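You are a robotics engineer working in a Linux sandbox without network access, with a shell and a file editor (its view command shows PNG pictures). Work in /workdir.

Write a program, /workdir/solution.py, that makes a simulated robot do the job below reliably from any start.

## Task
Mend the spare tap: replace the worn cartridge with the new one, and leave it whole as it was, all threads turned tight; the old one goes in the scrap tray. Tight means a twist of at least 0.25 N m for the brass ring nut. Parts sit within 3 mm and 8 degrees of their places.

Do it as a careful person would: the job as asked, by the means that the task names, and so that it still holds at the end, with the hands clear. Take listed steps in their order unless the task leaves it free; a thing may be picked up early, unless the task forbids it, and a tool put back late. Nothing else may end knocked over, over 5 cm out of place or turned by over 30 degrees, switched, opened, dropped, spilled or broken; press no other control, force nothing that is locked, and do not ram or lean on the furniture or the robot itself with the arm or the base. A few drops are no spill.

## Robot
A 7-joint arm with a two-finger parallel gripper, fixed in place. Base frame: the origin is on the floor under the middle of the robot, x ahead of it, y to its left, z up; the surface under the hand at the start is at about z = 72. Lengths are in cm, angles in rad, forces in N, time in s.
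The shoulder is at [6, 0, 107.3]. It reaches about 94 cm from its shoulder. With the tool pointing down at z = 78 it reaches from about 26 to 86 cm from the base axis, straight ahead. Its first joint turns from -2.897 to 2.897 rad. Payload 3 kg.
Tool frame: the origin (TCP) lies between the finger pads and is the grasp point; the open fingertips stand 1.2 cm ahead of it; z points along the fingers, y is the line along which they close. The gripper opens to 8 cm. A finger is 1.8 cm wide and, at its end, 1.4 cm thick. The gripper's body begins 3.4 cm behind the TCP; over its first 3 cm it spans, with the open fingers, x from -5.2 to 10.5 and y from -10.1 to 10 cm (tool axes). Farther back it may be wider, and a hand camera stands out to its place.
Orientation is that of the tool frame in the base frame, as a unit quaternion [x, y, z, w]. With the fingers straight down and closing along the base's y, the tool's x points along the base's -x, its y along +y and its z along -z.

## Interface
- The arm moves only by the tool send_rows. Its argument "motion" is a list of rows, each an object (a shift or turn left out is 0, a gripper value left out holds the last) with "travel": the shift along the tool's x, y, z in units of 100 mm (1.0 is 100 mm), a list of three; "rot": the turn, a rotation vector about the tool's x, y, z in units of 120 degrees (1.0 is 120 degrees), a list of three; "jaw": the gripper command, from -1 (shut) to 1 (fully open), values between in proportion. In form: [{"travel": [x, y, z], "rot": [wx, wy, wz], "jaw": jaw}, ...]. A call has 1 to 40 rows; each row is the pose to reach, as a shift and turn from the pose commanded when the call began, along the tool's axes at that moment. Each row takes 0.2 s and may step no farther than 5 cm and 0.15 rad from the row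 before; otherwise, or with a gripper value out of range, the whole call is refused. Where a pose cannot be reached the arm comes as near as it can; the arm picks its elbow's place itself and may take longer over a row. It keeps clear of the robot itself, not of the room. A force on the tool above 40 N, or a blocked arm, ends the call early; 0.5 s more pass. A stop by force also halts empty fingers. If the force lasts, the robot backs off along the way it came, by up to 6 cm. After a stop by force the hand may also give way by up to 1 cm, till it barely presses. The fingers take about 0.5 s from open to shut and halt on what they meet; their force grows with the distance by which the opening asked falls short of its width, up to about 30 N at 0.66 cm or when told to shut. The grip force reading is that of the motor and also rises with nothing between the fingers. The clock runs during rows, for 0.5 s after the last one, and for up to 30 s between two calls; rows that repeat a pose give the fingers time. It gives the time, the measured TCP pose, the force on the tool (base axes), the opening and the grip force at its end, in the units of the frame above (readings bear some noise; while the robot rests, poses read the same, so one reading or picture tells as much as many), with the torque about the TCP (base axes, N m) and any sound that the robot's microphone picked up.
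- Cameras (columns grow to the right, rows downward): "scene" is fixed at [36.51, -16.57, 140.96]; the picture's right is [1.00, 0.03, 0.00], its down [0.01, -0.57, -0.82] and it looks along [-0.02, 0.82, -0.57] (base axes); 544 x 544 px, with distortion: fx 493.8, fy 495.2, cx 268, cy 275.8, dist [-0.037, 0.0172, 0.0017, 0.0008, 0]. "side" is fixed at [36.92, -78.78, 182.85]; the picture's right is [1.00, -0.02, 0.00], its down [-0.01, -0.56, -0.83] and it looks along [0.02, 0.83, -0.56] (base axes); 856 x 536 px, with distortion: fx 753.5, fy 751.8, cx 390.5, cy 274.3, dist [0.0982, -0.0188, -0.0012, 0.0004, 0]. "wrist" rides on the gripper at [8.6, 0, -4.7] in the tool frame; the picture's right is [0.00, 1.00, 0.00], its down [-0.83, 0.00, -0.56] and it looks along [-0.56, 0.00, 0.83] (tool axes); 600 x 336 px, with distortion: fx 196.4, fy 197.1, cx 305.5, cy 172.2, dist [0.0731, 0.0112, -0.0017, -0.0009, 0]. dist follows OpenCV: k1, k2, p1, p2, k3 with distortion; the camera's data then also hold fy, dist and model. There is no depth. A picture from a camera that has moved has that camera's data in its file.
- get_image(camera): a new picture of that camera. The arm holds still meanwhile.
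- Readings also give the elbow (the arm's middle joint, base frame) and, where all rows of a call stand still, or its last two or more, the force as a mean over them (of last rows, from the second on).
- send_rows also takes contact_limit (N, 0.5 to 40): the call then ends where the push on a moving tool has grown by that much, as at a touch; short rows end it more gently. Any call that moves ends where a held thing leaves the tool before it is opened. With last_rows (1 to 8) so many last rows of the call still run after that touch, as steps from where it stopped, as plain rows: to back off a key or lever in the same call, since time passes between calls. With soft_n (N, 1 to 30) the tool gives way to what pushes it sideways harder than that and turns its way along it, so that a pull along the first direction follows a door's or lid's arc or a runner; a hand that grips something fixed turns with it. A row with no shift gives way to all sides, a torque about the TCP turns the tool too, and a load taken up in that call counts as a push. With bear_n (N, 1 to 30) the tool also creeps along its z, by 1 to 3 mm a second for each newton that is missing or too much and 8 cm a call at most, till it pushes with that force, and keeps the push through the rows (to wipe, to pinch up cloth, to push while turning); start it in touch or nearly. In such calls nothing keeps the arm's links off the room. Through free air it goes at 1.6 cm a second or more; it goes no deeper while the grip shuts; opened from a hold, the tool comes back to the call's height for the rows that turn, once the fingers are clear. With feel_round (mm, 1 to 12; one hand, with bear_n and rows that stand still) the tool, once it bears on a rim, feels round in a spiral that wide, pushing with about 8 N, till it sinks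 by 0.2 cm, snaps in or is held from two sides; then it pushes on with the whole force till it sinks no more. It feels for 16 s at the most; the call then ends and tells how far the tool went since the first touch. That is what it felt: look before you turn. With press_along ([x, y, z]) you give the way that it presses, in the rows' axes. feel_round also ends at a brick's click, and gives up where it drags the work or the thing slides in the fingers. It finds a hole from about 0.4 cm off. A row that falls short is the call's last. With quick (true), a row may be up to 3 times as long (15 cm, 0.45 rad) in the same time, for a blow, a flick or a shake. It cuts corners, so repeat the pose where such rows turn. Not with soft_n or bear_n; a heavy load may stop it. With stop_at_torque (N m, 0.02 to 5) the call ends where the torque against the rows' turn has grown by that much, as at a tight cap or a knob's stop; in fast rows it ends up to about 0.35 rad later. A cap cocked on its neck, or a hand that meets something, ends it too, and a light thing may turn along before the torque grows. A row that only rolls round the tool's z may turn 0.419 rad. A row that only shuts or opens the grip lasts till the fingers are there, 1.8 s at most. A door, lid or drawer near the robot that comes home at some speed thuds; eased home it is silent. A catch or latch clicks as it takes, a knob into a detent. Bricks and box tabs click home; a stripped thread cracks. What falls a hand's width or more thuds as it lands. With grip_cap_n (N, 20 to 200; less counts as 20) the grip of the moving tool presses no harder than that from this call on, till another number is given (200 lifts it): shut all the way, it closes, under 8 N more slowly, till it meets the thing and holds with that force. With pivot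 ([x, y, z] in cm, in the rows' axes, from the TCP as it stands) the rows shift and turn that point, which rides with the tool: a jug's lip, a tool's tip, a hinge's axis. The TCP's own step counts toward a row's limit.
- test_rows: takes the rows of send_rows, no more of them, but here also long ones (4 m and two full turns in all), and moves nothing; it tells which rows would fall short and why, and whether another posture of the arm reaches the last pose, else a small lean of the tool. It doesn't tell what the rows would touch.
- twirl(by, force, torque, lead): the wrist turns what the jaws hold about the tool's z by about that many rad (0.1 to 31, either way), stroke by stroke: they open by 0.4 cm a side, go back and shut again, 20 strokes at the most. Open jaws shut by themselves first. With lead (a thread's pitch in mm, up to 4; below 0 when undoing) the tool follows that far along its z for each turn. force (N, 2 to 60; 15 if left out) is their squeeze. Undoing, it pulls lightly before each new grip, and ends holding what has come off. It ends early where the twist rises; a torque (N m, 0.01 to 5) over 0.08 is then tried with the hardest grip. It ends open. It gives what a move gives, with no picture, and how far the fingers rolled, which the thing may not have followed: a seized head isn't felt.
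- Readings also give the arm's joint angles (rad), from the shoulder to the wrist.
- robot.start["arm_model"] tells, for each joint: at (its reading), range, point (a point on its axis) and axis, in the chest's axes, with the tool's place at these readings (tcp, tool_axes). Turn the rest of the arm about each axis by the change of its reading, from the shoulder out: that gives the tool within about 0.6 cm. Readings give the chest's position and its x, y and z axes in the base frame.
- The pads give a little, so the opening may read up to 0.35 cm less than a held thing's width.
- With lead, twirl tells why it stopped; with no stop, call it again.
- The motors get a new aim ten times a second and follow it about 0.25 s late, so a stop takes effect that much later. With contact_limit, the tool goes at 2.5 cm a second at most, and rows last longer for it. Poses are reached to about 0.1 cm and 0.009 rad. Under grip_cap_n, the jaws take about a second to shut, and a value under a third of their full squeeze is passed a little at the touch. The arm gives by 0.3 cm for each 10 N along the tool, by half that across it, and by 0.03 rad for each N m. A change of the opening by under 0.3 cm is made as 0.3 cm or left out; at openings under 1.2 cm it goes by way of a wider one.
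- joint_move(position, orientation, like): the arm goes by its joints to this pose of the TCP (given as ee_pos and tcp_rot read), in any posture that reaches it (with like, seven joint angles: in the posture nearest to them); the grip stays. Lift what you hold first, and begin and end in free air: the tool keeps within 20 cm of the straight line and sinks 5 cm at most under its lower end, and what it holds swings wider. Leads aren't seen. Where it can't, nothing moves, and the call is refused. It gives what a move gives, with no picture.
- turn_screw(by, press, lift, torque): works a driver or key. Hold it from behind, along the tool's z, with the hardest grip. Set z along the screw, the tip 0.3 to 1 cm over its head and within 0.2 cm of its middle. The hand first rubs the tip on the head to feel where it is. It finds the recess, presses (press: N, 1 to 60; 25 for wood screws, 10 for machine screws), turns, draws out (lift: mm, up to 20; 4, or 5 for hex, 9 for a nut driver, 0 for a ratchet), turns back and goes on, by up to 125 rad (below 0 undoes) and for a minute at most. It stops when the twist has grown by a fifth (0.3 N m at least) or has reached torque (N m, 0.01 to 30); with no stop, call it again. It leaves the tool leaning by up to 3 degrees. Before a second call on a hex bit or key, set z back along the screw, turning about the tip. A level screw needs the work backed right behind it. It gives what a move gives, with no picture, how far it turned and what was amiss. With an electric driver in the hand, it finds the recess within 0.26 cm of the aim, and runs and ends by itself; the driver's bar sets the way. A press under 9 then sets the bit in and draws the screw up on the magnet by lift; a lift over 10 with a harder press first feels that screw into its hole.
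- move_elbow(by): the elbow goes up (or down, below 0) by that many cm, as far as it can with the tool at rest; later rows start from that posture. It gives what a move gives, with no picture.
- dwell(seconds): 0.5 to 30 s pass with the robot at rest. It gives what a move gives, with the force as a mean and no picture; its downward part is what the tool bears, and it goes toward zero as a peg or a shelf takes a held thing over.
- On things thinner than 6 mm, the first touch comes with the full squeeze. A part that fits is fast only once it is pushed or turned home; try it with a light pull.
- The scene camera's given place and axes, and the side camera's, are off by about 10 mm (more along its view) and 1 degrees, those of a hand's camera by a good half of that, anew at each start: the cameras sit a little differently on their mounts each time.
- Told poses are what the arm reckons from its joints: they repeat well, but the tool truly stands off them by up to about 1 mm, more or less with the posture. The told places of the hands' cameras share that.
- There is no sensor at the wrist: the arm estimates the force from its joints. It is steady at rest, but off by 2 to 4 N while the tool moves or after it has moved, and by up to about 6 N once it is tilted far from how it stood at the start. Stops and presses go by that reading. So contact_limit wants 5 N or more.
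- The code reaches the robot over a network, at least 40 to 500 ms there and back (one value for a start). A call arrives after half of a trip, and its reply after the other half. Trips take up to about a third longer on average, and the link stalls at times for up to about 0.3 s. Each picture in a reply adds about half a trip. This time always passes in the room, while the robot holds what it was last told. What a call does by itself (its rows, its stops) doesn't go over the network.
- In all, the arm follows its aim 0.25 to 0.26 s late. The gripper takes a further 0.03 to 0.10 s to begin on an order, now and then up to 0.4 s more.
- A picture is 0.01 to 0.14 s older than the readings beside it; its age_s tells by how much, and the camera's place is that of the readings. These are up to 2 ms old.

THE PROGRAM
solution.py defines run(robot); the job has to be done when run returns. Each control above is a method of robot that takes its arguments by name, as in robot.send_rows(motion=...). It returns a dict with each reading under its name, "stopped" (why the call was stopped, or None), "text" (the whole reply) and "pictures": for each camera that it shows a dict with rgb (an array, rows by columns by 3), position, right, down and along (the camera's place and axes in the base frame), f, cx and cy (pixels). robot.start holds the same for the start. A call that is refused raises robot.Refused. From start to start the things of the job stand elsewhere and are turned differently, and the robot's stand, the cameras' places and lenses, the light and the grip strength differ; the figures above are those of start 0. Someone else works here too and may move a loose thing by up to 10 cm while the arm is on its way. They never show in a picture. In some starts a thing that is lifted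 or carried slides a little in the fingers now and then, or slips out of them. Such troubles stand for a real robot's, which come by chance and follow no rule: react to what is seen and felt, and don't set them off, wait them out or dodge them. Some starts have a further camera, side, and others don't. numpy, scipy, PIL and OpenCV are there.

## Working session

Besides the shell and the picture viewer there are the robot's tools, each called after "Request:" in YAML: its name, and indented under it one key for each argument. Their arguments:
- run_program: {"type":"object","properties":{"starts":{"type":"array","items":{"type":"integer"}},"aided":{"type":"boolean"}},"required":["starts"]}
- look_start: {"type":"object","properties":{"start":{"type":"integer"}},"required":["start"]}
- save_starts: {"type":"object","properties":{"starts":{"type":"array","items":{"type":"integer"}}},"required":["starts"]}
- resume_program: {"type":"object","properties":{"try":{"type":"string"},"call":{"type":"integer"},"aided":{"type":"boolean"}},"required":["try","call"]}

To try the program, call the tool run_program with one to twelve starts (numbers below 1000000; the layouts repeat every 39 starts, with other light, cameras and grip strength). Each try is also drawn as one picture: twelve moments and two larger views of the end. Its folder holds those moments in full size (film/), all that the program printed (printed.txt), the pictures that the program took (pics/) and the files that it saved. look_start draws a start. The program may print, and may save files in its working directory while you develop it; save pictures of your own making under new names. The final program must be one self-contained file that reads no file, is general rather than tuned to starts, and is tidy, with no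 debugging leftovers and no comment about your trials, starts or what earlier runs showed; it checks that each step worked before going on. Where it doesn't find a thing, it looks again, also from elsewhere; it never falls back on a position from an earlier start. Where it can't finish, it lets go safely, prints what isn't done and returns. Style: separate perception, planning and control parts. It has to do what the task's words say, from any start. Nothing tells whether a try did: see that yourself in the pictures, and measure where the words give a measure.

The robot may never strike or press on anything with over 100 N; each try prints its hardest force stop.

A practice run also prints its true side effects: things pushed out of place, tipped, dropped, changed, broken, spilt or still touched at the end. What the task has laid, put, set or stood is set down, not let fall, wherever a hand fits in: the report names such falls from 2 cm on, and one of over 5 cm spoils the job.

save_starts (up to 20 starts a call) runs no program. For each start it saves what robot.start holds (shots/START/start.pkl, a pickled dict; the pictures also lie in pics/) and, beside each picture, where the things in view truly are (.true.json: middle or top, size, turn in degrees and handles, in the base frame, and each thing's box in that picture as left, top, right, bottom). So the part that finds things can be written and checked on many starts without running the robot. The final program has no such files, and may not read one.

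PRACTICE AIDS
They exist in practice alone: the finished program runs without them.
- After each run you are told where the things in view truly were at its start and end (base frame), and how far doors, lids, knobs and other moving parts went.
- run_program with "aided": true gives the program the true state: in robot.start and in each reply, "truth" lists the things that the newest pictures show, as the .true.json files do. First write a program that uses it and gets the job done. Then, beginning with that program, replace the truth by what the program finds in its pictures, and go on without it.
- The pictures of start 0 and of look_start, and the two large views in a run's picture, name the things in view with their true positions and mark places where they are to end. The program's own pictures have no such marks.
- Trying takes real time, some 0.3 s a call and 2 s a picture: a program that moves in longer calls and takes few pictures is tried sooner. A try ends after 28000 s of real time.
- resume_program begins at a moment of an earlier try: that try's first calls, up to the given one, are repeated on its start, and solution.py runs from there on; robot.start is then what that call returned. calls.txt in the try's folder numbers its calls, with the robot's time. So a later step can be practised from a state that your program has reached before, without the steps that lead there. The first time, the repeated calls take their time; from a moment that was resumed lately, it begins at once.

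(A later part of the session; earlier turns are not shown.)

```bash
cd /workdir && cat src/s0_head.py src/s5_control.py
```

```text
"""Mend the spare tap: strip it, change the cartridge and build it up again.

Lengths are in cm and angles in degrees unless a name says otherwise. The file has four parts:
the shapes of the things, perception, planning and control.
"""
from dataclasses import dataclass, replace
from itertools import islice, product

import cv2
import numpy as np
from scipy.ndimage import gaussian_filter1d, maximum_filter1d
from scipy.optimize import least_squares
from scipy.spatial.transform import Rotation

UP = np.array([0.0, 0.0, 1.0])


class Trouble(Exception):
    """A step did not work and cannot be put right."""


def unit(vector):
    return vector / (np.linalg.norm(vector, axis=-1, keepdims=True) + 1e-12)


def heading(azimuth):
    """The level direction at this azimuth."""
    return np.array([np.cos(np.radians(azimuth)), np.sin(np.radians(azimuth)), 0.0])


def azimuth_of(vector):
    return float(np.degrees(np.arctan2(vector[1], vector[0])))


def wrap(angle, period=360.0):
    return (angle + period / 2) % period - period / 2


def turn(axis, angle):
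    """Rotation matrices about one axis, for one angle or many."""
    return Rotation.from_rotvec(np.multiply.outer(np.radians(angle), axis)).as_matrix()


def at_height(point, z):
    return np.array([point[0], point[1], z])


def lattice(*axes):
    return np.stack(np.meshgrid(*axes, indexing="ij"), -1).reshape(-1, len(axes))


def span(half, step):
    count = int(round(half / step))
    return step * np.arange(-count, count + 1)


@dataclass
class Pose:
    """A frame: its origin and its axes (as columns)."""

    p: np.ndarray
    R: np.ndarray

    def __matmul__(self, other):
        return Pose(self.p + self.R @ other.p, self.R @ other.R)

    def inverse(self):
        return Pose(-self.R.T @ self.p, self.R.T)

    def world(self, points):
        return np.asarray(points, float) @ self.R.T + self.p

    def local(self, points):
        return (np.asarray(points, float) - self.p) @ self.R

    def shifted(self, by):
        return Pose(self.p + by, self.R)

    @property
    def yaw(self):
        return azimuth_of(self.R[:, 0])

    @property
    def tilt(self):
        return float(np.degrees(np.arccos(np.clip(self.R[2, 2], -1, 1))))


def standing(point, yaw):
    return Pose(np.asarray(point, float), turn(UP, yaw))




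# ----------------------------------------------------------------------------------------------
# Control
# ----------------------------------------------------------------------------------------------

FREE_PACE, CARRY_PACE, TOUCH_PACE = 3.5, 1.8, 0.4
THREAD, THREAD_LEAD = 1080.0, 0.2
TIGHT = 0.35  # N m; leaves room for the noise of the reading over the 0.25 asked for
SURVEY = ((2, -8, 32, -90), (0, -8, 22, -90), (-3, 0, 28, 0), (0, 0, 27, -90), (0, 0, 27, 180))
ATTEMPTS = 14


class Lost(Exception):
    """A part is no longer where it was thought to be."""

    def __init__(self, near, not_on_tap=False):
        super().__init__("a part went astray")
        self.near, self.not_on_tap = near, not_on_tap


class Arm:
    """The robot's controls and its latest readings."""

    def __init__(self, robot):
        self.robot, self.load, self.sounds = robot, None, []
        self.note(robot.start)

    def note(self, reply):
        self.pose = Pose(np.array(reply["ee_pos"], float), Rotation.from_quat(reply["tcp_rot"]).as_matrix())
        self.elbow_swing, self.wrist = np.degrees(reply["joint angles"])[[2, 6]]
        self.stance = stance_of(self.pose, self.wrist)
        self.opening, self.force = reply["gripper_width"], np.array(reply["ft_force"], float)
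        self.twist = reply["wrist_torque"][2]
        self.sounds += [line for line in reply.get("text", "").splitlines() if line.startswith("heard")]
        if self.load and self.opening < 0.3:
            self.load = None
            raise Lost(self.pose.p)
        return reply

    def heard(self, sound):
        return any(sound in line for line in self.sounds)

    def send(self, rows, **options):
        return self.note(self.robot.send_rows(motion=rows, **options))

    def row(self, stance):
        step = self.pose.inverse() @ frame_of(stance)
        turned = Rotation.from_matrix(step.R).as_rotvec(degrees=True)
        return {"travel": (step.p / 10).tolist(), "rot": (turned / 120).tolist()}

    def can_follow(self, stances):
        rows = [self.row(each) for each in spaced([self.stance, *stances], 3.0, 12.0, most=40)[1:]]
        try:
            return "fall short" not in self.robot.test_rows(motion=rows)["text"]
        except self.robot.Refused:
            return False

    def follow(self, stances, pace, **options):
        """Goes through the stances at `pace` cm a row; tells whether it was not stopped on the way."""
        steps = spaced([self.stance, *stances], pace, 7.0)[1:]
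        for batch in np.array_split(steps, 1 + len(steps) // 39):
            if self.send([self.row(each) for each in [*batch, batch[-1]]], **options)["stopped"]:
                return False
            if np.linalg.norm(self.pose.p - batch[-1][:3]) > 1.5:
                return False
        return True

    def feel(self, stance, limit=6, pace=TOUCH_PACE):
        """Goes gently towards a stance; tells whether it got there without meeting anything."""
        return self.follow([stance], pace, contact_limit=limit)

    def straighten(self):
        """Brings the elbow back over the line from the shoulder to the tool, which stays where it is."""
        posture = np.radians([azimuth_of(self.pose.p - SHOULDER), 0, 0, 115, 0, 65, self.wrist])
        self.note(self.robot.joint_move(position=self.pose.p.tolist(), like=posture.tolist(),
                                        orientation=Rotation.from_matrix(self.pose.R).as_quat().tolist()))

    def jaws(self, opening):
        self.send([{"jaw": opening / 4 - 1}] * 3)

    def close_on(self, *loads):
        """Shuts the fingers; tells whether they hold one of these, going by its width, or else opens them."""
        before = self.opening
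        self.jaws(0)
        self.load = next((load for load in loads if -0.4 < self.opening - load.width < 0.35), None)
        if self.load is None:
            self.jaws(min(before, OPEN))
        return self.load is not None

    def let_go(self, opening):
        """Takes the push off the tool, then opens."""
        self.load = None
        if self.force[2] > 8:
            self.follow([raised(self.stance, 0.02 * self.force[2])], TOUCH_PACE)
        self.jaws(opening)

    def roll(self, angle, lead, step, **options):
        """Turns the downward tool about the vertical, following a thread of this lead; tells how far it turned."""
        before = self.stance[3]
        angles = np.linspace(0, angle, int(np.ceil(abs(angle) / step - 1e-6)) + 1)[1:] if abs(angle) > 0.1 else [0.0]
        self.send([{"travel": [0, 0, -lead * each / 3600], "rot": [0, 0, -each / 120]} for each in angles], **options)
        return self.stance[3] - before

    def twirl(self, angle):
        """Screws the nut down with a light grip, till it resists; tells how far the fingers turned."""
        reply = self.note(self.robot.twirl(by=float(np.radians(angle)), force=15, lead=10 * THREAD_LEAD))
        return abs(np.degrees(float(reply.get("fingers rolled", np.radians(angle)))))

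    def picture(self, camera="wrist"):
        return self.robot.get_image(camera=camera)["pictures"][camera]


class Scout:
    """Takes the hand's camera round and keeps the scene up to date."""

    def __init__(self, arm):
        self.arm, self.mount, self.wood, self.scene = arm, np.zeros(6), None, None

    def travel(self, goal):
        """Goes round everything to over `goal`; an elbow that has swung aside is first put right, high up."""
        arm = self.arm
        if abs(arm.elbow_swing) > 70 and not arm.load:
            self.cross(overhead(azimuth_of(arm.pose.p - SHOULDER)))
            arm.straighten()
        self.cross(goal)

    def cross(self, goal):
        """Follows a route to over `goal`; held up on the way, it tries again from higher up."""
        arm, relief = self.arm, Relief(self.scene)
        pace = CARRY_PACE if arm.load else FREE_PACE
        for _ in range(3):
            if arm.follow(relief.route(arm.stance, goal, arm.opening, arm.load), pace):
                return
            goal = raised(goal, 3)
            arm.follow([drawn_in(raised(arm.stance, 3))], CARRY_PACE)
        raise Trouble("the arm was held up on its way")

    def view(self):
        return View(self.arm.picture(), self.mount, map(self.arm.pose.world, fingers(self.arm.opening)))

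    def view_from(self, point, azimuth):
        self.travel(downward(point, azimuth))
        return self.view()

    def graded(self, views, part):
        """The views, made ready for finding this part."""
        scene = self.scene
        clutter = [cloud[::7] for cloud in scene.fixtures()] + [scene.bench.tap.world(TAP_TOP)] + scene.clouds(part)
        for view in views:
            grade_colours(view, self.wood, scene.bench, clutter)
        return views

    def find_mat(self):
        """Rough poses of the mat: from where the hand is, and then from a look all round."""
        arm = self.arm
        views = [View(arm.picture("scene")), self.view()]
        yield search_mat(views, arm.pose.p)
        for bearing in (25, 55, 85):
            stance = overhead(bearing)
            arm.follow([raised(arm.stance, max(stance[2] - arm.stance[2], 0)), stance], FREE_PACE)
            views.append(self.view())
        yield search_mat(views, overhead(55)[:3])

    def survey(self):
        """Measures the bench and the camera's mount, and finds the new cartridge."""
        for mat in self.find_mat():
            views = mat and self.measure_bench(mat)
            if views:
                break
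        else:
            raise Trouble("the tap was not found")
        bench = self.scene.bench
        self.wood = wood_colour(views[0], bench.mat)
        self.scene.bare = [spot for spot in bench.mat.world(TABLE_SPOTS) if is_bare(views, self.wood, spot)]
        self.scene.bare += list(bench.mat.world(MAT_SPOTS))
        place = bench.mat.world([-16, 0, 0])
        sighting = find_part(NEW, self.graded(views, NEW), bench, place, 13)
        if sighting.credible and find_rib(views, sighting.pose.p) is not None:
            self.record(NEW, sighting.pose, views)
        elif not self.locate(NEW, sighting.pose.p if sighting.credible else place) and not self.locate(NEW, place, far=True):
            raise Trouble("the new cartridge was not found")

    def measure_bench(self, mat):
        """Looks at the mat from several sides; gives the views if they show it and the block."""
        def set_up(mat, block):
            self.scene = Scene(Bench(mat, block, mat @ standing(TRAY_ON_MAT, 0)))

        set_up(mat, mat.shifted(MAT.height * UP))
        views = []
        for *point, azimuth in SURVEY:
            tap = self.scene.bench.tap
            views.append(self.view_from(tap.world(point), tap.yaw + azimuth))
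            if len(views) == 1:
                mat, mat_fit = search_slab(views[0], MAT, mat, views[0].green, 8, 10)
                block, block_fit = search_slab(views[0], BLOCK, mat.shifted(MAT.height * UP), 1 - views[0].green, 8, 14)
                if min(mat_fit, block_fit) < 0.25:
                    return None
                set_up(mat, block)
        fitted = fit_slabs(views, [MAT, BLOCK], [mat, block], self.mount, True)
        if fitted is None:
            return None
        set_up(*fitted[0])
        self.mount = fitted[1]
        return views

    def measure_tap(self):
        """Finds the tap anew, for it slides on the mat while it is worked on."""
        bench = self.scene.bench
        for point, reach in (([0, 0, 23], 1.6), ([0, -8, 27], 11)):
            view = self.view_from(bench.tap.world(point), bench.tap.yaw - 90)
            block, fit = search_slab(view, BLOCK, bench.block, 1 - view.green, reach, 20)
            fitted = fit > 0.25 and fit_slabs([view], [BLOCK], [block], self.mount, False)
            if fitted:
                bench.block = fitted[0][0]
                return
        raise Trouble("the tap could not be measured")

    def measure_tray(self):
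        bench = self.scene.bench
        for point in ([-5, -3, 25], [-5, -8, 32]):
            view = self.view_from(bench.tray.world(point), bench.mat.yaw - 90)
            tray, fit = search_slab(view, TRAY, bench.tray, view.red, 11, 20)
            if fit > 0.3:
                bench.tray = tray
                return
        raise Trouble("the scrap tray was not found")

    def record(self, part, pose, views):
        """Notes where a part lies; the new cartridge's turn counts as known only once its rib was seen."""
        self.scene.loose[part] = pose
        if part is NEW:
            rib = find_rib(views, pose.p) if pose.tilt < 5 else None
            if rib is None and pose.tilt < 5:
                rib = find_rib(views + self.views_round(pose.p, aside=13), pose.p)
            self.scene.rib_seen = rib is not None
            if self.scene.rib_seen:
                self.scene.loose[part] = standing(pose.p, rib)

    def views_round(self, point, aside=0):
        """Views of a place from three sides; with the hand `aside`, from farther out and between those."""
        tap = self.scene.bench.tap.p
        point = at_height(point, tap[2] + (22.5 if np.linalg.norm((point - tap)[:2]) < 22 else 17))
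        azimuths = azimuth_of(point - SHOULDER) + WRIST_ZERO - np.array([84, -36, -156])
        return [self.view_from(point + aside * heading(azimuth + 95), azimuth)
                for azimuth in azimuths[::1 if self.arm.wrist > -36 else -1]]

    def look_round(self, part, point):
        """Looks at a place from three sides; gives the views and what they show of the part."""
        views = self.graded(self.views_round(point), part)
        return views, find_part(part, views, self.scene.bench, point, 12)

    def locate(self, part, near, far=False):
        """Searches the table for a part around a point, or `far` and wide; tells whether it was found."""
        self.scene.loose.pop(part, None)
        places = self.scene.bench.mat.world(lattice(span(36, 18), [-27, -10, 7], [0.0]))
        distances = np.linalg.norm((places - near)[:, :2], axis=1)
        for point in places[np.argsort(distances)] if far else [near]:
            views, sighting = self.look_round(part, point)
            middle = sighting.pose.world(part.centre)
            if sighting.credible and np.linalg.norm((middle - point)[:2]) > 5:
                views, sighting = self.look_round(part, middle)
            if sighting.credible and self.scene.bench.within(sighting.pose.p):
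                self.record(part, sighting.pose, views)
                return True
        return False

    def confirm(self, part):
        """Checks from where the hand is that a part lies as thought."""
        pose = self.scene.loose[part]
        if blends_in(part, pose):
            return
        sighting = find_again(part, self.graded([self.view()], part)[0], self.scene.bench, pose)
        if not sighting.credible or np.linalg.norm(sighting.pose.p - pose.p) > (1.1 if part is LEVER else 0.8):
            raise Lost(pose.world(part.centre))
```

```bash
cd /workdir && cat src/s1_shapes.py src/s2_see.py
```

```text
# ----------------------------------------------------------------------------------------------
# Shapes
# ----------------------------------------------------------------------------------------------

TABLE_Z = 72.0


@dataclass
class Slab:
    """A flat box with rounded edges; its frame lies in the middle of its underside."""

    length: float
    width: float
    height: float
    corner: float
    top_round: float
    foot_round: float

    def inset(self, local):
        """How far points lie inside the plan of the slab; negative outside."""
        return (np.array([self.length, self.width]) / 2 - np.abs(local[..., :2])).min(-1)

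    def corners(self):
        return lattice([-0.5, 0.5], [-0.5, 0.5], [0.0, 1.0]) * [self.length, self.width, self.height]

    def outline(self, eye, count):
        """Points of the outline seen from `eye`, with their directions along and across it."""
        half = np.array([self.length, self.width, 0.0]) / 2
        out = np.repeat([[0.0, -1, 0], [1, 0, 0], [0, 1, 0], [-1, 0, 0]], count, 0)
        along = np.cross(UP, out)
        share = np.tile((np.arange(count) + 0.5) * 2 / count - 1, 4)[:, None]
        points = out * half + along * (half - self.corner) * share
        near = ((eye - points) * out).sum(1) > 0
        radius = np.where(near, self.foot_round, self.top_round)[:, None]
        points = points - radius * out
        points[:, 2] = np.where(near, self.foot_round, self.height - self.top_round)
        across = unit(np.cross(along, points - eye))
        across *= np.sign((across * out).sum(1))[:, None]
        return points + radius * across, along, across


MAT = Slab(52.0, 24.0, 1.0, 2.5, 0.29, 0.12)
BLOCK = Slab(17.0, 12.0, 4.6, 0.7, 0.65, 0.56)
TRAY = Slab(11.0, 10.0, 2.2, 1.5, 0.1, 0.3)
MAT_Z = TABLE_Z + MAT.height
BLOCK_TOP_Z = MAT_Z + 4.5
TRAY_FLOOR_Z = MAT_Z + 0.4
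TRAY_WALL = 0.6
TAP_ON_BLOCK = np.array([-2.0, 0.0, 0.0])
TRAY_ON_MAT = np.array([19.5, -6.0, MAT.height])
WORK_MIDDLE, WORK_HALF = np.array([0.0, -10.0]), np.array([44.0, 24.0])


def drum(points, radius, low, high, rounding=0.0):
    """Signed distance from an upright cylinder with a rounded top edge."""
    out = np.hypot(points[..., 0], points[..., 1]) - radius + rounding
    over = points[..., 2] - high + rounding
    shell = np.hypot(np.maximum(out, 0), np.maximum(over, 0)) + np.minimum(np.maximum(out, over), 0)
    return np.maximum(shell - rounding, low - points[..., 2])


def brick(points, centre, half):
    return (np.abs(points - centre) - half).max(-1)


def lever_solids(points):
    """The lever has its blade towards x."""
    cap = np.linalg.norm(points - [0, 0, -0.45], axis=-1) - 3.95
    side = drum(points, 2.2, 0, 9) + 0.2 * np.clip(points[..., 2] - 1.95, 0, 1) ** 2
    hub = np.maximum(np.maximum(side, cap), -drum(points, 1.3, -1, 1.0))
    flat = (points - [1.8, 0, 2.7]) @ turn([0, -1, 0], 9.5)
    blade = np.maximum(drum(flat - np.clip(flat * [1, 0, 0], 0, 7.4), 1.15, -0.6, 0), -flat[..., 0])
    return {"chrome": np.minimum(hub, blade)}


def dome_solids(points):
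    hollow = np.minimum(drum(points, 2.5, -1, 2.1), drum(points, 1.3, -1, 9))
    return {"chrome": np.maximum(drum(points, 2.75, 0, 2.55, 0.6), -hollow)}


def nut_solids(points):
    hollow = np.minimum(drum(points, 2.0, -1, 1.5), drum(points, 1.3, -1, 9))
    return {"brass": np.maximum(drum(points, 2.42, 0, 1.9), -hollow)}


def cartridge_solids(colour):
    """A cartridge has its rib towards x."""
    def solids(points):
        body = np.minimum(drum(points, 1.75, 0, 3.6), drum(points, 1.2, 0, 5.0))
        stem, rib = brick(points, [0, 0, 5.9], [0.45, 0.45, 1.0]), brick(points, [1.7, 0, 1.6], [0.25, 0.2, 1.5])
        return {colour: body, "white": np.minimum(stem, rib)}
    return solids


class Skin:
    """Points spread evenly over a part, with their normals, materials and lines of sight."""

    SIGHTS = unit(lattice(*[np.linspace(-1, 1, 8)] * 3))

    def __init__(self, solids, spacing):
        def distance(points):
            return np.min(list(solids(points).values()), 0)

        def slope(points):
            return unit(np.stack([distance(points + d) - distance(points - d) for d in 0.01 * np.eye(3)], -1))

        askew = turn(unit(np.array([1.0, 2.0, 3.0])), 50)
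        cells = lattice(*[span(12, 3 * spacing)] * 3) @ askew
        cells = cells[np.abs(distance(cells)) < 3 * spacing]
        grid = (cells[:, None] + lattice(*[span(spacing, spacing)] * 3) @ askew).reshape(-1, 3)
        points = grid[np.abs(distance(grid)) < spacing / 2]
        self.normals = slope(points)
        points = points - self.normals * distance(points)[:, None]
        on_face = np.abs(distance(points)) < 0.01
        self.points, self.normals = points[on_face], self.normals[on_face]
        self.materials = list(solids(self.points))
        self.material = np.argmin(list(solids(self.points).values()), 0)
        self.weight = spacing ** 2 * np.where(np.array(self.materials)[self.material] == "white", 3.0, 1.0)
        self.open = self.normals @ self.SIGHTS.T > -0.2
        for length in (0.5, 0.9, 1.4, 2.0, 2.7, 3.5, 4.5):
            self.open &= distance((self.points + 0.1 * self.normals)[:, None] + length * self.SIGHTS) > 0
        self.inner = (self.normals[:, :2] * self.points[:, :2]).sum(1) < -1.5

    def clear(self, directions):
        """Whether the part itself leaves each point in sight from its direction."""
        cube = directions / np.abs(directions).max(-1, keepdims=True)
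        cell = np.rint((cube + 1) * 3.5).astype(int) @ [64, 8, 1]
        return self.open[np.arange(len(self.points)), cell]


@dataclass(eq=False)
class Part:
    """A part of the tap; its frame lies in the middle of its foot.

    `middle` is the height of its bulk, `seat` that of its foot over the tap's when it is home,
    and `key` the azimuth that it must have on the tap, if any. `hold` is the height and width at
    which the fingers take it for fitting, from one of its `sides`; `other_holds` serve to move it
    and are given as x, height and width.
    Let go, it rights itself from a tilt of up to `steady`.
    """

    name: str
    solids: object
    middle: float
    seat: float
    key: object
    hold: tuple
    sides: range
    other_holds: tuple
    steady: float

    def __post_init__(self):
        self.coarse, self.fine = Skin(self.solids, 0.6), Skin(self.solids, 0.22)
        self.centre = self.middle * UP
        self.radius = np.linalg.norm(self.fine.points - self.centre, axis=1).max()
        self.keyed = self.key is not None


CARTRIDGE = dict(middle=2.2, seat=9.2, key=-90.0, hold=(6.35, 0.9), sides=range(0, 360, 90),
                 other_holds=((0, 2.4, 3.5), (0, 5.2, 2.4), (0, 6.3, 1.05)), steady=12.0)
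WORN = Part("worn cartridge", cartridge_solids("brown"), **CARTRIDGE)
NEW = Part("new cartridge", cartridge_solids("blue"), **CARTRIDGE)
NUT = Part("ring nut", nut_solids, middle=0.95, seat=11.3, key=None, hold=(1.7, 4.9), sides=range(0, 360, 15),
           other_holds=((0, 1.6, 4.9), (0, 0.95, 4.9), (0, 0.25, 4.9)), steady=35.0)
DOME = Part("dome", dome_solids, middle=1.3, seat=11.2, key=None, hold=(1.85, 5.5), sides=range(0, 360, 15),
            other_holds=((0, 1.7, 5.5), (0, 0.85, 5.5)), steady=35.0)
LEVER = Part("lever", lever_solids, middle=2.0, seat=13.85, key=0.0, hold=(1.75, 4.4), sides=range(0, 360, 180),
             other_holds=((0, 1.75, 4.4), (0, 0.8, 4.4), (4.0, 2.8, 2.3)), steady=25.0)


def block_of(low, high, step):
    """Points that fill a box."""
    return lattice(*[np.linspace(a, b, int(np.ceil((b - a) / step)) + 1) for a, b in zip(low, high)])


def rod(start, end, radius):
    """Points that fill a level-ended rod."""
    disc = block_of([-radius, -radius, 0], [radius, radius, 0], 0.3)
    disc = disc[np.linalg.norm(disc, axis=1) <= radius]
    return (np.linspace(start, end, 30)[:, None] + disc).reshape(-1, 3)


def shell_of(box, step):
    """Points on the faces of a box, given by its lowest and highest corner."""
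    points = block_of(*box, step)
    return points[(np.isclose(points, box[0]) | np.isclose(points, box[1])).any(1)]


FINGER_BOXES = np.array([[[-0.9, 0, -1.0], [0.9, 1.4, 1.2]], [[-1.1, 0.3, -3.4], [1.1, 2.8, -1.3]]])
PALM_BOXES = np.array([[[-3.2, -10.1, -9], [3.2, 10.1, -3.4]], [[3.2, -2, -11], [10.5, 2, -3.5]],
                       [[-5.25, -6, -9], [0, 6, -4.5]]])
FINGER = np.vstack([shell_of(box, 0.5) for box in FINGER_BOXES])
PALM = np.vstack([shell_of(box, 1.0) for box in PALM_BOXES] + [shell_of([[-5.2, -5.2, -28], [5.2, 5.2, -9]], 1.8)])


def fingers(opening):
    """Points of each of the two fingers, in the tool's frame."""
    return [(FINGER + [0, opening / 2, 0]) * [1, side, 1] for side in (-1, 1)]


def hand(*openings):
    """Points of the whole hand with the fingers at each of these openings, in the tool's frame."""
    return np.vstack([PALM] + [finger for opening in openings for finger in fingers(opening)])


def gap_to_hand(points, opening):
    """How near the points, given in the tool's frame, come to the hand."""
    folded = np.column_stack([points[:, 0], np.abs(points[:, 1]), points[:, 2]])
    boxes = np.vstack([PALM_BOXES, FINGER_BOXES + [0, opening / 2, 0]])
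    return min(brick(folded, (low + high) / 2, (high - low) / 2).min() for low, high in boxes)


TAP_BODY = rod([0, 0, 4.5], [0, 0, 12.6], 2.9)
TAP_TOP = rod([0, 0, 12.6], [0, 0, 18.0], 2.9)
SPOUT = np.vstack([rod([2, 0, 8.3], [16, 0, 11.8], 1.3), rod([2, 0, 6.1], [16, 0, 8.0], 1.3)])
LEAFLET = block_of([-32, 0, 0], [34, 26, 0], 0.3)
LEAFLET = LEAFLET + [0, 13, 0] + np.outer(np.minimum(2.0 * LEAFLET[:, 1], 28), UP)
# ----------------------------------------------------------------------------------------------
# Perception
# ----------------------------------------------------------------------------------------------


def soft(value, width):
    return 0.5 + 0.5 * np.tanh(value / width)


def disc(size):
    return cv2.getStructuringElement(cv2.MORPH_ELLIPSE, (int(size) | 1, int(size) | 1))


def lookup(image, pixels):
    """Interpolated values of an image at pixel positions; zero outside of it."""
    flat = pixels.reshape(-1, 2).astype(np.float32)
    padded = np.vstack([flat, np.zeros((1024 - len(flat) % 1024, 2), np.float32)])
    values = cv2.remap(image, padded.reshape(-1, 1024, 2), None, cv2.INTER_LINEAR)
    return values.reshape(len(padded), -1)[:len(flat)].reshape(pixels.shape[:-1] + image.shape[2:])


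class View:
    """One picture with its camera and the points of the fingers that it shows."""

    def __init__(self, picture, mount=np.zeros(6), fingers=()):
        self.rgb, self.fingers, self.grades = picture["rgb"].astype(np.float32), list(fingers), {}
        axes = np.column_stack([picture["right"], picture["down"], picture["along"]])
        self.told = Pose(np.array(picture["position"], float), Rotation.from_matrix(axes).as_matrix())
        self.focal = np.array([picture["f"], picture.get("fy", picture["f"])])
        self.centre = np.array([picture["cx"], picture["cy"]])
        self.lens = np.array(picture.get("dist", np.zeros(5)), float)
        self.size = np.array(self.rgb.shape[1::-1])
        self.remount(mount)
        logs = np.log(cv2.GaussianBlur(self.rgb, (0, 0), 0.7) + 6)
        self.redness, self.blueness = logs[..., 0] - logs[..., 1], logs[..., 2] - logs[..., 1]
        self.green = soft(-self.redness - self.blueness - 0.22, 0.06) * soft(0.03 - self.redness, 0.05)
        self.red = soft(self.redness - 0.45, 0.1) * soft(self.redness + self.blueness - 0.35, 0.1)

    def remount(self, mount):
        """Corrects the told place of the camera by a shift and a rotation vector (rad)."""
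        self.pose = self.told @ Pose(mount[:3], Rotation.from_rotvec(mount[3:]).as_matrix())

    def project(self, points):
        local = self.pose.local(points)
        depth = np.maximum(local[..., 2], 0.01)
        x, y = np.clip(local[..., 0] / depth, -3, 3), np.clip(local[..., 1] / depth, -3, 3)
        k1, k2, p1, p2, k3 = self.lens
        square = x * x + y * y
        gain = np.maximum(1 + square * (k1 + square * (k2 + square * k3)), 0.8)
        bent = [x * gain + 2 * p1 * x * y + p2 * (square + 2 * x * x),
                y * gain + 2 * p2 * x * y + p1 * (square + 2 * y * y)]
        return np.stack(bent, -1) * self.focal + self.centre

    def shows(self, pixels, margin=0):
        return ((pixels > margin) & (pixels < self.size - 1 - margin)).all(-1)


def search_mat(views, around):
    """Rough pose of the mat, by matching its plan to the pictures laid flat on the table."""
    steps = span(100, 1.0)
    floor = np.append(lattice(steps, steps) + around[:2], np.full((len(steps) ** 2, 1), MAT_Z), 1)
    plan = sum(lookup(np.dstack([v.green, v.red]), v.project(floor)) for v in views) / len(views)
    plan = plan.reshape(len(steps), len(steps), 2)
    reach = span(34, 1.0)
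    patch = lattice(reach, reach, [0.0]).reshape(len(reach), len(reach), 3)
    best = (-np.inf, None)
    for yaw in np.arange(0, 360, 3.0):
        local = patch @ turn(UP, yaw)
        tray = soft(TRAY.inset(local - TRAY_ON_MAT), 1.0)
        green = 2.0 * soft(MAT.inset(local), 1.0) * (1 - tray) - soft(MAT.inset(local) + 4, 1.0)
        fit = cv2.matchTemplate(plan, np.dstack([green, 2.0 * tray]).astype(np.float32), cv2.TM_CCORR)
        if fit.max() > best[0]:
            cell = np.array(np.unravel_index(fit.argmax(), fit.shape)) + len(reach) // 2
            best = (fit.max(), standing(at_height(around[:2] + steps[cell], TABLE_Z), yaw))
    return best[1] if best[0] > 150 else None


def search_slab(view, slab, guess, shade, half, twist):
    """Pose near `guess` at which `shade` is high just inside a slab's outline and low outside."""
    best, fit = guess, 0.0
    for reach, step, swing in ((half, 0.8, twist), (0.9, 0.3, 3.0), (0.3, 0.1, 1.0)):
        moves = lattice(span(reach, step), span(reach, step), span(swing, 5 * step))
        points, _, across = slab.outline(best.local(view.pose.p), 10)
        rim = np.stack([points - across * (0.2 + step / 2), points + across * (0.2 + step / 2)])
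        placed = np.einsum("nij,skj->nski", turn(UP, best.yaw + moves[:, 2]), rim)
        pixels = view.project(placed + (best.p + moves * [1, 1, 0])[:, None, None])
        values, seen = lookup(shade, pixels), view.shows(pixels).all(1)
        fits = ((values[:, 0] - values[:, 1]) * seen).mean(1)
        move, fit = moves[fits.argmax()], fits.max()
        best = standing(best.p + move * [1, 1, 0], best.yaw + move[2])
    return best, fit


def trace_outline(view, slab, pose, reach):
    """Edges between green and not green near a slab's outline: which, where and their normals."""
    points, along, across = slab.outline(pose.local(view.pose.p), 40)
    pixels = view.project(pose.world(points))
    tangent = unit(view.project(pose.world(points + 0.01 * along)) - pixels)
    normal = tangent[:, ::-1] * [1, -1]
    normal *= np.sign(((view.project(pose.world(points + 0.01 * across)) - pixels) * normal).sum(1))[:, None]
    if slab is not MAT:
        normal = -normal
    offsets = span(reach + 3, 0.5)
    line = pixels[:, None] + offsets[:, None] * normal[:, None]
    profile = np.mean([lookup(view.rgb[..., 0], line + k * tangent[:, None]) for k in (-1, 0, 1)], 0)
    slope = 2 * gaussian_filter1d(profile, 1.5, axis=1, order=1)
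    green = lookup(view.green, line)
    strength = slope[:, 6:-6] * ((green[:, :-12] > 0.5) & (green[:, 12:] < 0.5))
    peak = strength.argmax(1) + 6
    before, top, after = (slope[np.arange(len(peak)), peak + k] for k in (-1, 0, 1))
    found = (strength.max(1) > 4) & (top >= before) & (top >= after) & view.shows(pixels, reach + 4)
    offset = offsets[peak] + 0.25 * (before - after) / (before - 2 * top + after - 1e-9)
    return found, (pixels + offset[:, None] * normal)[found], normal[found]


def fit_slabs(views, slabs, poses, mount, free_mount):
    """Fits the poses of slabs, and the camera's mount if it is free, to their edges in the views."""
    values = np.concatenate([mount] + [[*pose.p[:2], pose.yaw] for pose in poses])
    first = 0 if free_mount else 6

    def unpack(free):
        values[first:] = free
        for view in views:
            view.remount(values[:6])
        return [standing([x, y, pose.p[2]], yaw) for (x, y, yaw), pose in zip(values[6:].reshape(-1, 3), poses)]

    def misfit(free):
        errors = []
        for slab, pose, traced in zip(slabs, unpack(free), edges):
            for view, (found, pixels, normals) in zip(views, traced):
                points = slab.outline(pose.local(view.pose.p), 40)[0][found]
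                errors.append(((view.project(pose.world(points)) - pixels) * normals).sum(1))
        return np.concatenate(errors)

    for reach in (9, 5, 3, 2) if free_mount else (4, 2):
        edges = [[trace_outline(view, slab, pose, reach) for view in views]
                 for slab, pose in zip(slabs, unpack(values[first:]))]
        if min(sum(found.sum() for found, _, _ in traced) for traced in edges) < 25:
            return None
        result = least_squares(misfit, values[first:].copy(), loss="cauchy", f_scale=reach / 6)
        fitted = unpack(result.x)
    return (fitted, values[:6].copy()) if np.median(np.abs(result.fun)) < 0.6 else None
```

```bash
cd /workdir && cat src/s3_parts.py; cat dev/proxy.py; cat dev/lg.sh dev/sm.sh
```

```text
class Bench:
    """Where the mat, the tap's block and the tray stand."""

    def __init__(self, mat, block, tray):
        self.mat, self.block, self.tray = mat, block, tray

    @property
    def tap(self):
        return Pose(self.block.world(TAP_ON_BLOCK), self.block.R)

    def within(self, points, margin=0.0):
        """Whether points lie over the stretch of table in front of the leaflet, by this margin."""
        return (np.abs(self.mat.local(points)[..., :2] - WORK_MIDDLE) < WORK_HALF - margin).all(-1)

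    def ground(self, points, margin=0.0):
        """Height of what lies under the points, with every step widened by `margin`."""
        height = np.where(MAT.inset(self.mat.local(points)) > -margin, MAT_Z, TABLE_Z)
        in_tray = TRAY.inset(self.tray.local(points))
        height = np.where(in_tray > -margin, MAT_Z + TRAY.height, height)
        height = np.where(in_tray > TRAY_WALL + margin, TRAY_FLOOR_Z, height)
        return np.where(BLOCK.inset(self.block.local(points)) > -margin, BLOCK_TOP_Z, height)


@dataclass
class Sighting:
    """A part's pose as fitted to views, with its mark and the area of it that they bear out."""

    part: Part
    pose: Pose
    mark: float
    support: float

    @property
    def credible(self):
        return self.support > (0.3 if blends_in(self.part, self.pose) else 1.5)


def blends_in(part, pose):
    """The worn cartridge has the colour of the block; on it, little but its stem stands out."""
    return part is WORN and pose.world(part.centre)[2] > BLOCK_TOP_Z


def covered(view, solids):
    """Mask of the pixels that these convex clouds of points cover."""
    mask = np.zeros(view.redness.shape, np.uint8)
    for points in solids:
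        points = points[view.pose.local(points)[:, 2] > 1.0]
        if len(points) > 2:
            cv2.fillConvexPoly(mask, cv2.convexHull(np.rint(view.project(points)).astype(np.int32)), 1)
    return cv2.dilate(mask, np.ones((3, 3))) > 0


def wood_colour(view, mat):
    """Redness and blueness of the table in front of the mat."""
    pixels = view.project(mat.world(lattice(span(24, 2), [-14, -16, -18], [0])))
    return np.median(lookup(np.dstack([view.redness, view.blueness]), pixels[view.shows(pixels)]), 0)


def is_bare(views, wood, spot):
    """Whether some view shows nothing but table round this spot."""
    for view in views:
        pixels = view.project(spot + lattice(span(4, 1), span(4, 1), [0]))
        colours = lookup(np.dstack([view.redness, view.blueness]), pixels)
        if view.shows(pixels).all() and (np.abs(colours - wood).max(1) < 0.12).mean() > 0.95:
            return True
    return False


def grade_colours(view, wood, bench, clutter):
    """Notes in the view how well each pixel fits each material, from -1 to 1.

    Colours are taken relative to `wood`, that of the table. `clutter` lists known things that
    could be mistaken for the part.
    """
    cm = view.focal[0] / (view.pose.p[2] - TABLE_Z)
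    red, blue = view.redness - wood[0], view.blueness - wood[1]
    lit = soft(view.rgb[..., 1] - 22, 8)
    grey = soft(blue - 0.1, 0.04) * soft(0.42 - blue, 0.08) * soft(red + 0.27, 0.05) * soft(0.06 - red, 0.05)
    wide = cv2.morphologyEx((grey > 0.3).astype(np.uint8), cv2.MORPH_OPEN, np.ones(disc(6 * cm).shape))
    grey = grey * (1 - cv2.dilate(wide, disc(cm)))
    scale = soft(-red - 0.05, 0.02) * soft(red + 0.2, 0.05) * soft(0.17 - blue, 0.04)
    brown = soft(red - 0.05, 0.03) * soft(0.35 - red, 0.05) * soft(blue + 0.3, 0.05)
    brown = np.where(covered(view, [bench.block.world(BLOCK.corners())]), 0.5, brown)
    brown = cv2.medianBlur(np.maximum(brown, scale).astype(np.float32), 3)
    brown = cv2.morphologyEx(brown, cv2.MORPH_CLOSE, disc(0.7 * cm))
    grades = {"chrome": (2 * grey - 1) * lit, "white": 2 * grey * lit - 1, "brown": 2 * brown - 1,
              "brass": 2 * soft(-blue - 0.28, 0.08) - 1, "blue": 2 * soft(blue - 0.42, 0.12) - 1}
    hidden = covered(view, clutter + view.fingers)
    view.grades = {name: np.where(hidden & (name != "blue"), -0.2, grade).astype(np.float32)
                   for name, grade in grades.items()}


def agreement(skin, views, places, turns):
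    """For many poses: the area of a part whose colour the views bear out, and its area in sight.

    Chrome counts only where it mirrors what is above it; elsewhere it looks like the table.
    """
    points, normals, turns = (a.astype(np.float32) for a in (skin.points, skin.normals, turns))
    world = points @ turns.transpose(0, 2, 1) + places[:, None].astype(np.float32)
    open_upwards = turns[:, 2, 2:] < 0
    support = area = 0.0
    for view in views:
        eye = np.einsum("nij,ni->nj", turns, view.pose.p - places).astype(np.float32)
        sight = unit(eye[:, None] - points)
        facing = np.einsum("nki,ki->nk", sight, normals)
        weight = np.maximum(facing, 0) * skin.clear(sight) * skin.weight * (~skin.inner | open_upwards)
        if "chrome" in skin.materials:
            mirrored = 2 * facing * (turns[:, 2] @ normals.T) - np.einsum("nki,ni->nk", sight, turns[:, 2])
            weight = weight * soft(mirrored + 2 * skin.inner, 0.2)
        pixels = view.project(world)
        for index, name in enumerate(skin.materials):
            made_of = skin.material == index
            support = support + (weight[:, made_of] * lookup(view.grades[name], pixels[:, made_of])).sum(1)
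        area = area + weight.sum(1)
    return support / len(views), area / len(views)


def settle(skin, bench, places, turns):
    """The places, raised or lowered till the part rests on what is under it."""
    world = skin.points @ turns.transpose(0, 2, 1) + places[:, None]
    return places + UP * (bench.ground(world, -0.4) - world[..., 2]).max(1)[:, None]


def climb(rate, middles, turns, shift, twist, rounds, brood=24):
    """Improves each of some poses by trying ever smaller random changes; the best comes first."""
    dice = np.random.default_rng(0)
    each = np.arange(len(middles))
    for scale in np.geomspace(1, 0.12, rounds):
        change = dice.normal(size=(len(each), brood, 6)) * scale * np.r_[shift, np.radians(twist)]
        change *= dice.random(change.shape) < 0.6
        change[:, 0] = 0
        moved = middles[:, None] + change[..., :3]
        turned = Rotation.from_rotvec(change[..., 3:].reshape(-1, 3)).as_matrix().reshape(-1, brood, 3, 3) @ turns[:, None]
        marks = rate(moved.reshape(-1, 3), turned.reshape(-1, 3, 3)).reshape(-1, brood)
        pick = marks.argmax(1)
        middles, turns, marks = moved[each, pick], turned[each, pick], marks[each, pick]
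    order = np.argsort(-marks)
    return middles[order], turns[order]


def spots(part, views, bench, around, reach, count):
    """The likeliest places for the middle of a part, from where the views show its colour."""
    steps = span(reach, 0.5)
    cells = lattice(steps, steps, [0.0]) + at_height(around, 0)
    cells[:, 2] = bench.ground(cells) + 2.2
    plan = np.mean([lookup(v.grades[part.fine.materials[0]], v.project(cells)) for v in views], 0)
    plan = np.where(bench.within(cells), plan, -1.0).reshape(len(steps), -1)
    plan = cv2.filter2D(plan, -1, disc(9) / disc(9).sum(), borderType=cv2.BORDER_CONSTANT).ravel()
    found = []
    for _ in range(count):
        found.append(cells[plan.argmax()])
        plan[np.linalg.norm(cells[:, :2] - found[-1][:2], axis=1) < 3.0] = -np.inf
    return np.array(found)


def fit_pose(part, views, bench, middles, turns, twist):
    """The resting pose that the views bear out best, starting from the given ones.

    A dome looks much the same from both ends, so it pays for surface that isn't borne out.
    """
    def places(skin, middles, turns):
        return settle(skin, bench, middles - turns @ part.centre, turns)

    def rater(skin):
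        def rate(middles, turns):
            support, area = agreement(skin, views, places(skin, middles, turns), turns)
            return support - area / 3 if part is DOME else support
        return rate

    rough, exact = rater(part.coarse), rater(part.fine)
    marks = np.concatenate([rough(middles[i:i + 500], turns[i:i + 500]) for i in range(0, len(turns), 500)])
    chosen = []
    for i in np.argsort(-marks):
        apart = np.linalg.norm(middles[chosen] - middles[i], axis=1)
        apart += 4 * np.linalg.norm(turns[chosen] - turns[i], axis=(1, 2))
        if len(chosen) < 12 and (apart > 2.5).all():
            chosen.append(i)
    middles, turns = climb(rough, middles[chosen], turns[chosen], [0.8, 0.8, 0], twist, 12)
    middles, turns = climb(exact, middles[:2], turns[:2], [0.15, 0.15, 0], np.divide(twist, 4), 8)
    place = places(part.fine, middles[:1], turns[:1])
    support = agreement(part.fine, views, place, turns[:1])[0]
    return Sighting(part, Pose(place[0], turns[0]), exact(middles[:1], turns[:1])[0], support[0])


def find_among(part, views, bench, middles, turns, twist):
    """Fits a part, starting from every one of these middles with every one of these turns."""
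    return fit_pose(part, views, bench, np.repeat(middles, len(turns), 0), np.tile(turns, (len(middles), 1, 1)), twist)


def find_upright(part, views, bench, around, reach):
    yaws = turn(UP, np.arange(0, 360, 15.0) if part.keyed else [0.0])
    return find_among(part, views, bench, spots(part, views, bench, around, reach, 4), yaws, [0, 0, 12 * part.keyed])


def find_fallen(part, views, bench, around, reach):
    leans = [(azimuth, tilt) for tilt in np.arange(0, 181, 22.5)
             for azimuth in np.linspace(0, 360, 1 + int(15 * np.sin(np.radians(tilt))), endpoint=False)]
    rolls = np.arange(0, 360, 20.0 if part is LEVER else 60.0) if part.keyed else [0.0]
    turns = Rotation.from_euler("ZYZ", [(*lean, roll) for lean in leans for roll in rolls], degrees=True)
    return find_among(part, views, bench, spots(part, views, bench, around, reach, 3), turns.as_matrix(), [14, 14, 14])


def find_part(part, views, bench, around, reach):
    """A part in any attitude; it is taken to stand upright unless the views speak against that."""
    upright, fallen = (find(part, views, bench, around, reach) for find in (find_upright, find_fallen))
    if fallen.pose.tilt < 10 or upright.mark > fallen.mark - 0.08 * abs(fallen.mark):
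        return upright
    return fallen


def find_again(part, view, bench, pose):
    """A part near the pose that it is thought to have."""
    return fit_pose(part, [view], bench, pose.world([part.centre]), pose.R[None], [0, 0, 6 * (part is LEVER)])


def find_rib(views, foot):
    """Azimuth of the pale rib on the upright blue cartridge, or None if no view shows it."""
    azimuths = np.arange(0, 360, 2.0)
    out = turn(UP, azimuths)[:, :, 0]
    points = foot + 1.9 * out[:, None] + np.outer(np.linspace(0.7, 2.9, 8), UP)
    pale = weight = 0.0
    for view in views:
        pixels = view.project(points)
        colour = lookup(view.rgb, pixels)
        bright = np.log(colour[..., 0] + 6).mean(1)
        facing = np.maximum(out @ unit(view.pose.p - foot - 2 * UP) - 0.1, 0) * view.shows(pixels).all(1)
        pale = pale + facing * (bright - np.maximum(np.roll(bright, 10), np.roll(bright, -10)))
        weight = weight + facing
    pale = gaussian_filter1d(pale / (weight + 0.05), 1.5, mode="wrap")
    return azimuths[pale.argmax()] if pale.max() > 0.33 else None


# ---- development recorder ----
import pickle, traceback, time as _time, builtins, sys
np.set_printoptions(precision=2, suppress=True, linewidth=200)
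_log = open('log.txt', 'w')
def log(*a): builtins.print(*a, file=_log, flush=True)
NAMES = {LEVER: 'chrome lever', DOME: 'chrome dome', NUT: 'brass ring nut', WORN: 'worn cartridge', NEW: 'new cartridge'}
MID = {LEVER: [4.05, 0, 2.15], DOME: [0, 0, 1.3], NUT: [0, 0, .95], WORN: [0.1, 0, 3.45], NEW: [0.1, 0, 3.45]}
class Proxy:
    def __init__(s, robot):
        s.robot, s.start, s.Refused, s.truth, s.n, s.k, s.job = robot, robot.start, robot.Refused, {}, 0, 0, None
        s.last = robot.start; s.see(robot.start)
    def see(s, rep):
        t = rep.get('truth') or []
        for th in (t['things'] if isinstance(t, dict) else t): s.truth['floor' if 'top' in th else th['name']] = th
    def __getattr__(s, name):
        def call(**kw):
            who = '<'.join([f.name for f in traceback.extract_stack()[::-1] if f.name not in ('call', 'send', 'follow', 'picture', 'view', '<listcomp>', 'wrapped', 'view_from', 'cross', 'views_round')][:3])
            s.k += 1; rep = getattr(s.robot, name)(**kw); s.see(rep)
            if name == 'get_image':
                pc = rep['pictures'][kw['camera']]; f = 'p%03d_%s' % (s.n, who.split('<')[0]); s.n += 1
                open(f + '.png', 'wb').write(cv2.imencode('.png', pc['rgb'][..., ::-1])[1].tobytes())
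                a = s.job.arm
                pickle.dump({'pic': {k: v for k, v in pc.items() if k != 'rgb'}, 'ee': a.pose.p, 'R': a.pose.R, 'w': a.opening, 'truth': dict(s.truth)}, open(f + '.pkl', 'wb'))
                log('%3d     pic' % s.k, f)
            elif name == 'test_rows': log('%3d     test' % s.k, rep['text'].split('(')[0][:24], rep['text'].partition('(')[2][:50])
            else:
                P = Pose(np.array(rep['ee_pos'], float), Rotation.from_quat(rep['tcp_rot']).as_matrix()); q7 = np.degrees(rep['joint angles'][6]); st = stance_of(P, q7)
                sc = s.job.scene; loc = sc.bench.tap.local(P.p) + [0, 0, 73] if sc else P.p
                extra = [t for t in rep['text'].split('\n')[7:] if not t.startswith(('joint', 'elbow', 'chest', 'stopped', 'mean', 'grasp_f', 'stops so far'))]
                h = ''; ld = s.job.arm.load
                if ld and NAMES[ld.part] in s.truth and 'truth' in rep:
                    t = s.truth[NAMES[ld.part]]; h = 'off%s tilt %d' % (P.local(t['centre']) - ld.grip.local(MID[ld.part]), t['tilt'])
                log('%3d t%.0f %-28s n%d %s %s q3 %.0f q7 %.0f F%s w %.2f' % (s.k, rep['time_s'], who, len(kw.get('motion', [])), loc, np.round(st[3:]).astype(int), np.degrees(rep['joint angles'][2]), q7, np.round(rep['ft_force']).astype(int), rep['gripper_width']), h, 'Tz %.2f' % rep['wrist_torque'][2] if 'tighten' in who or 'unscrew' in who else '', (rep.get('stopped') or '')[:60], extra or '')
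            return rep
        return call
def _trace(cls, name, show):
    inner = getattr(cls, name)
    def wrapped(self, *a, **k):
        t0 = _time.process_time()
        try: out = inner(self, *a, **k)
        except Lost as e: log('      ##', name, 'LOST', e.near); raise
        log('      ##', name, show(self, out, *a), '%.1fs' % (_time.process_time() - t0)); return out
    setattr(cls, name, wrapped)
def _part(sc, part):
    P = sc.loose.get(part); t = PX.truth.get(NAMES[part])
    if P is None: return part.name + ' not loose'
    s = '%s at %s yaw %.0f tilt %.0f' % (part.name, sc.bench.tap.local(P.p), P.yaw, P.tilt)
    if t and AIDED: s += ' | err %s yaw %.0f tilt %d' % (P.world(MID[part]) - t['centre'], wrap(P.yaw - t['yaw'] + (90 if part in (NEW, WORN) else 0)) * part.keyed, t['tilt'])
    return s
def _tap(sc):
    t = PX.truth.get('spare tap'); T = sc.bench.tap; s = 'tap %s yaw %.1f' % (T.p, T.yaw)
    if t and AIDED: s += ' | err %s %.1f' % ((T.p - t['centre'] + 5.25 * heading(t['yaw']))[:2], wrap(T.yaw - t['yaw']))
    return s
_trace(Scout, 'confirm', lambda s, o, part: _part(s.scene, part))
_trace(Scout, 'locate', lambda s, o, part, *a: _part(s.scene, part) + ' rib %s' % s.scene.rib_seen)
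_trace(Scout, 'look_round', lambda s, o, part, *a: 'support %.1f tilt %.0f' % (o[1].support, o[1].pose.tilt))
_trace(Scout, 'measure_tap', lambda s, o: _tap(s.scene))
_trace(Scout, 'survey', lambda s, o: '%s mount %s bare %d; %s rib %s' % (_tap(s.scene), s.mount, len(s.scene.bare), _part(s.scene, NEW), s.scene.rib_seen))
for _n in ('set_aside', 'scrap', 'install'): _trace(Job, _n, lambda s, o, part: '======== %s %s' % (part.name, o))
_fa = find_again
def find_again(*a):
    o = _fa(*a); log('      ## find_again support %.1f moved %s' % (o.support, o.pose.p - a[3].p)); return o
_init = Job.__init__
def _job(self, robot): robot.job = self; _init(self, robot)
Job.__init__ = _job
_run = run
def run(robot):
    global PX, AIDED
    PX = Proxy(robot); AIDED = bool(PX.truth)
    try: _run(PX)
    except Exception: log(traceback.format_exc()); raise
    finally:
        for k in list(NAMES.values()) + ['spare tap']: log(PX.truth.get(k))
#!/bin/bash
# compact log: lg.sh file
grep -v ' pic ' "$1" | sed -E 's/ +/ /g; s/stopped in row/stop/; s/the force on the tool changed.*/force/; s/\[ /[/g; s/<see_through//; s/..stops so far.*//; s/new cartridge/new/; s/worn cartridge/worn/' | cut -c1-170
#!/bin/bash
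# summary of unusual events in runs
for r in "$@"; do echo "=== $r  $(grep -c Done $r/printed.txt) done; $(grep -v Done $r/printed.txt | head -3 | cut -c1-150)"; /workdir/dev/lg.sh $r/log.txt | grep -E 'LOST|DROP|## locate|left the tool|False [0-9]|Traceback|Error|out of reach|passed its limit|^ [0-9]+ t[0-9]+ insert<' | grep -v 'install LOST\|set_aside LOST\|scrap LOST' | cut -c1-150; done
```

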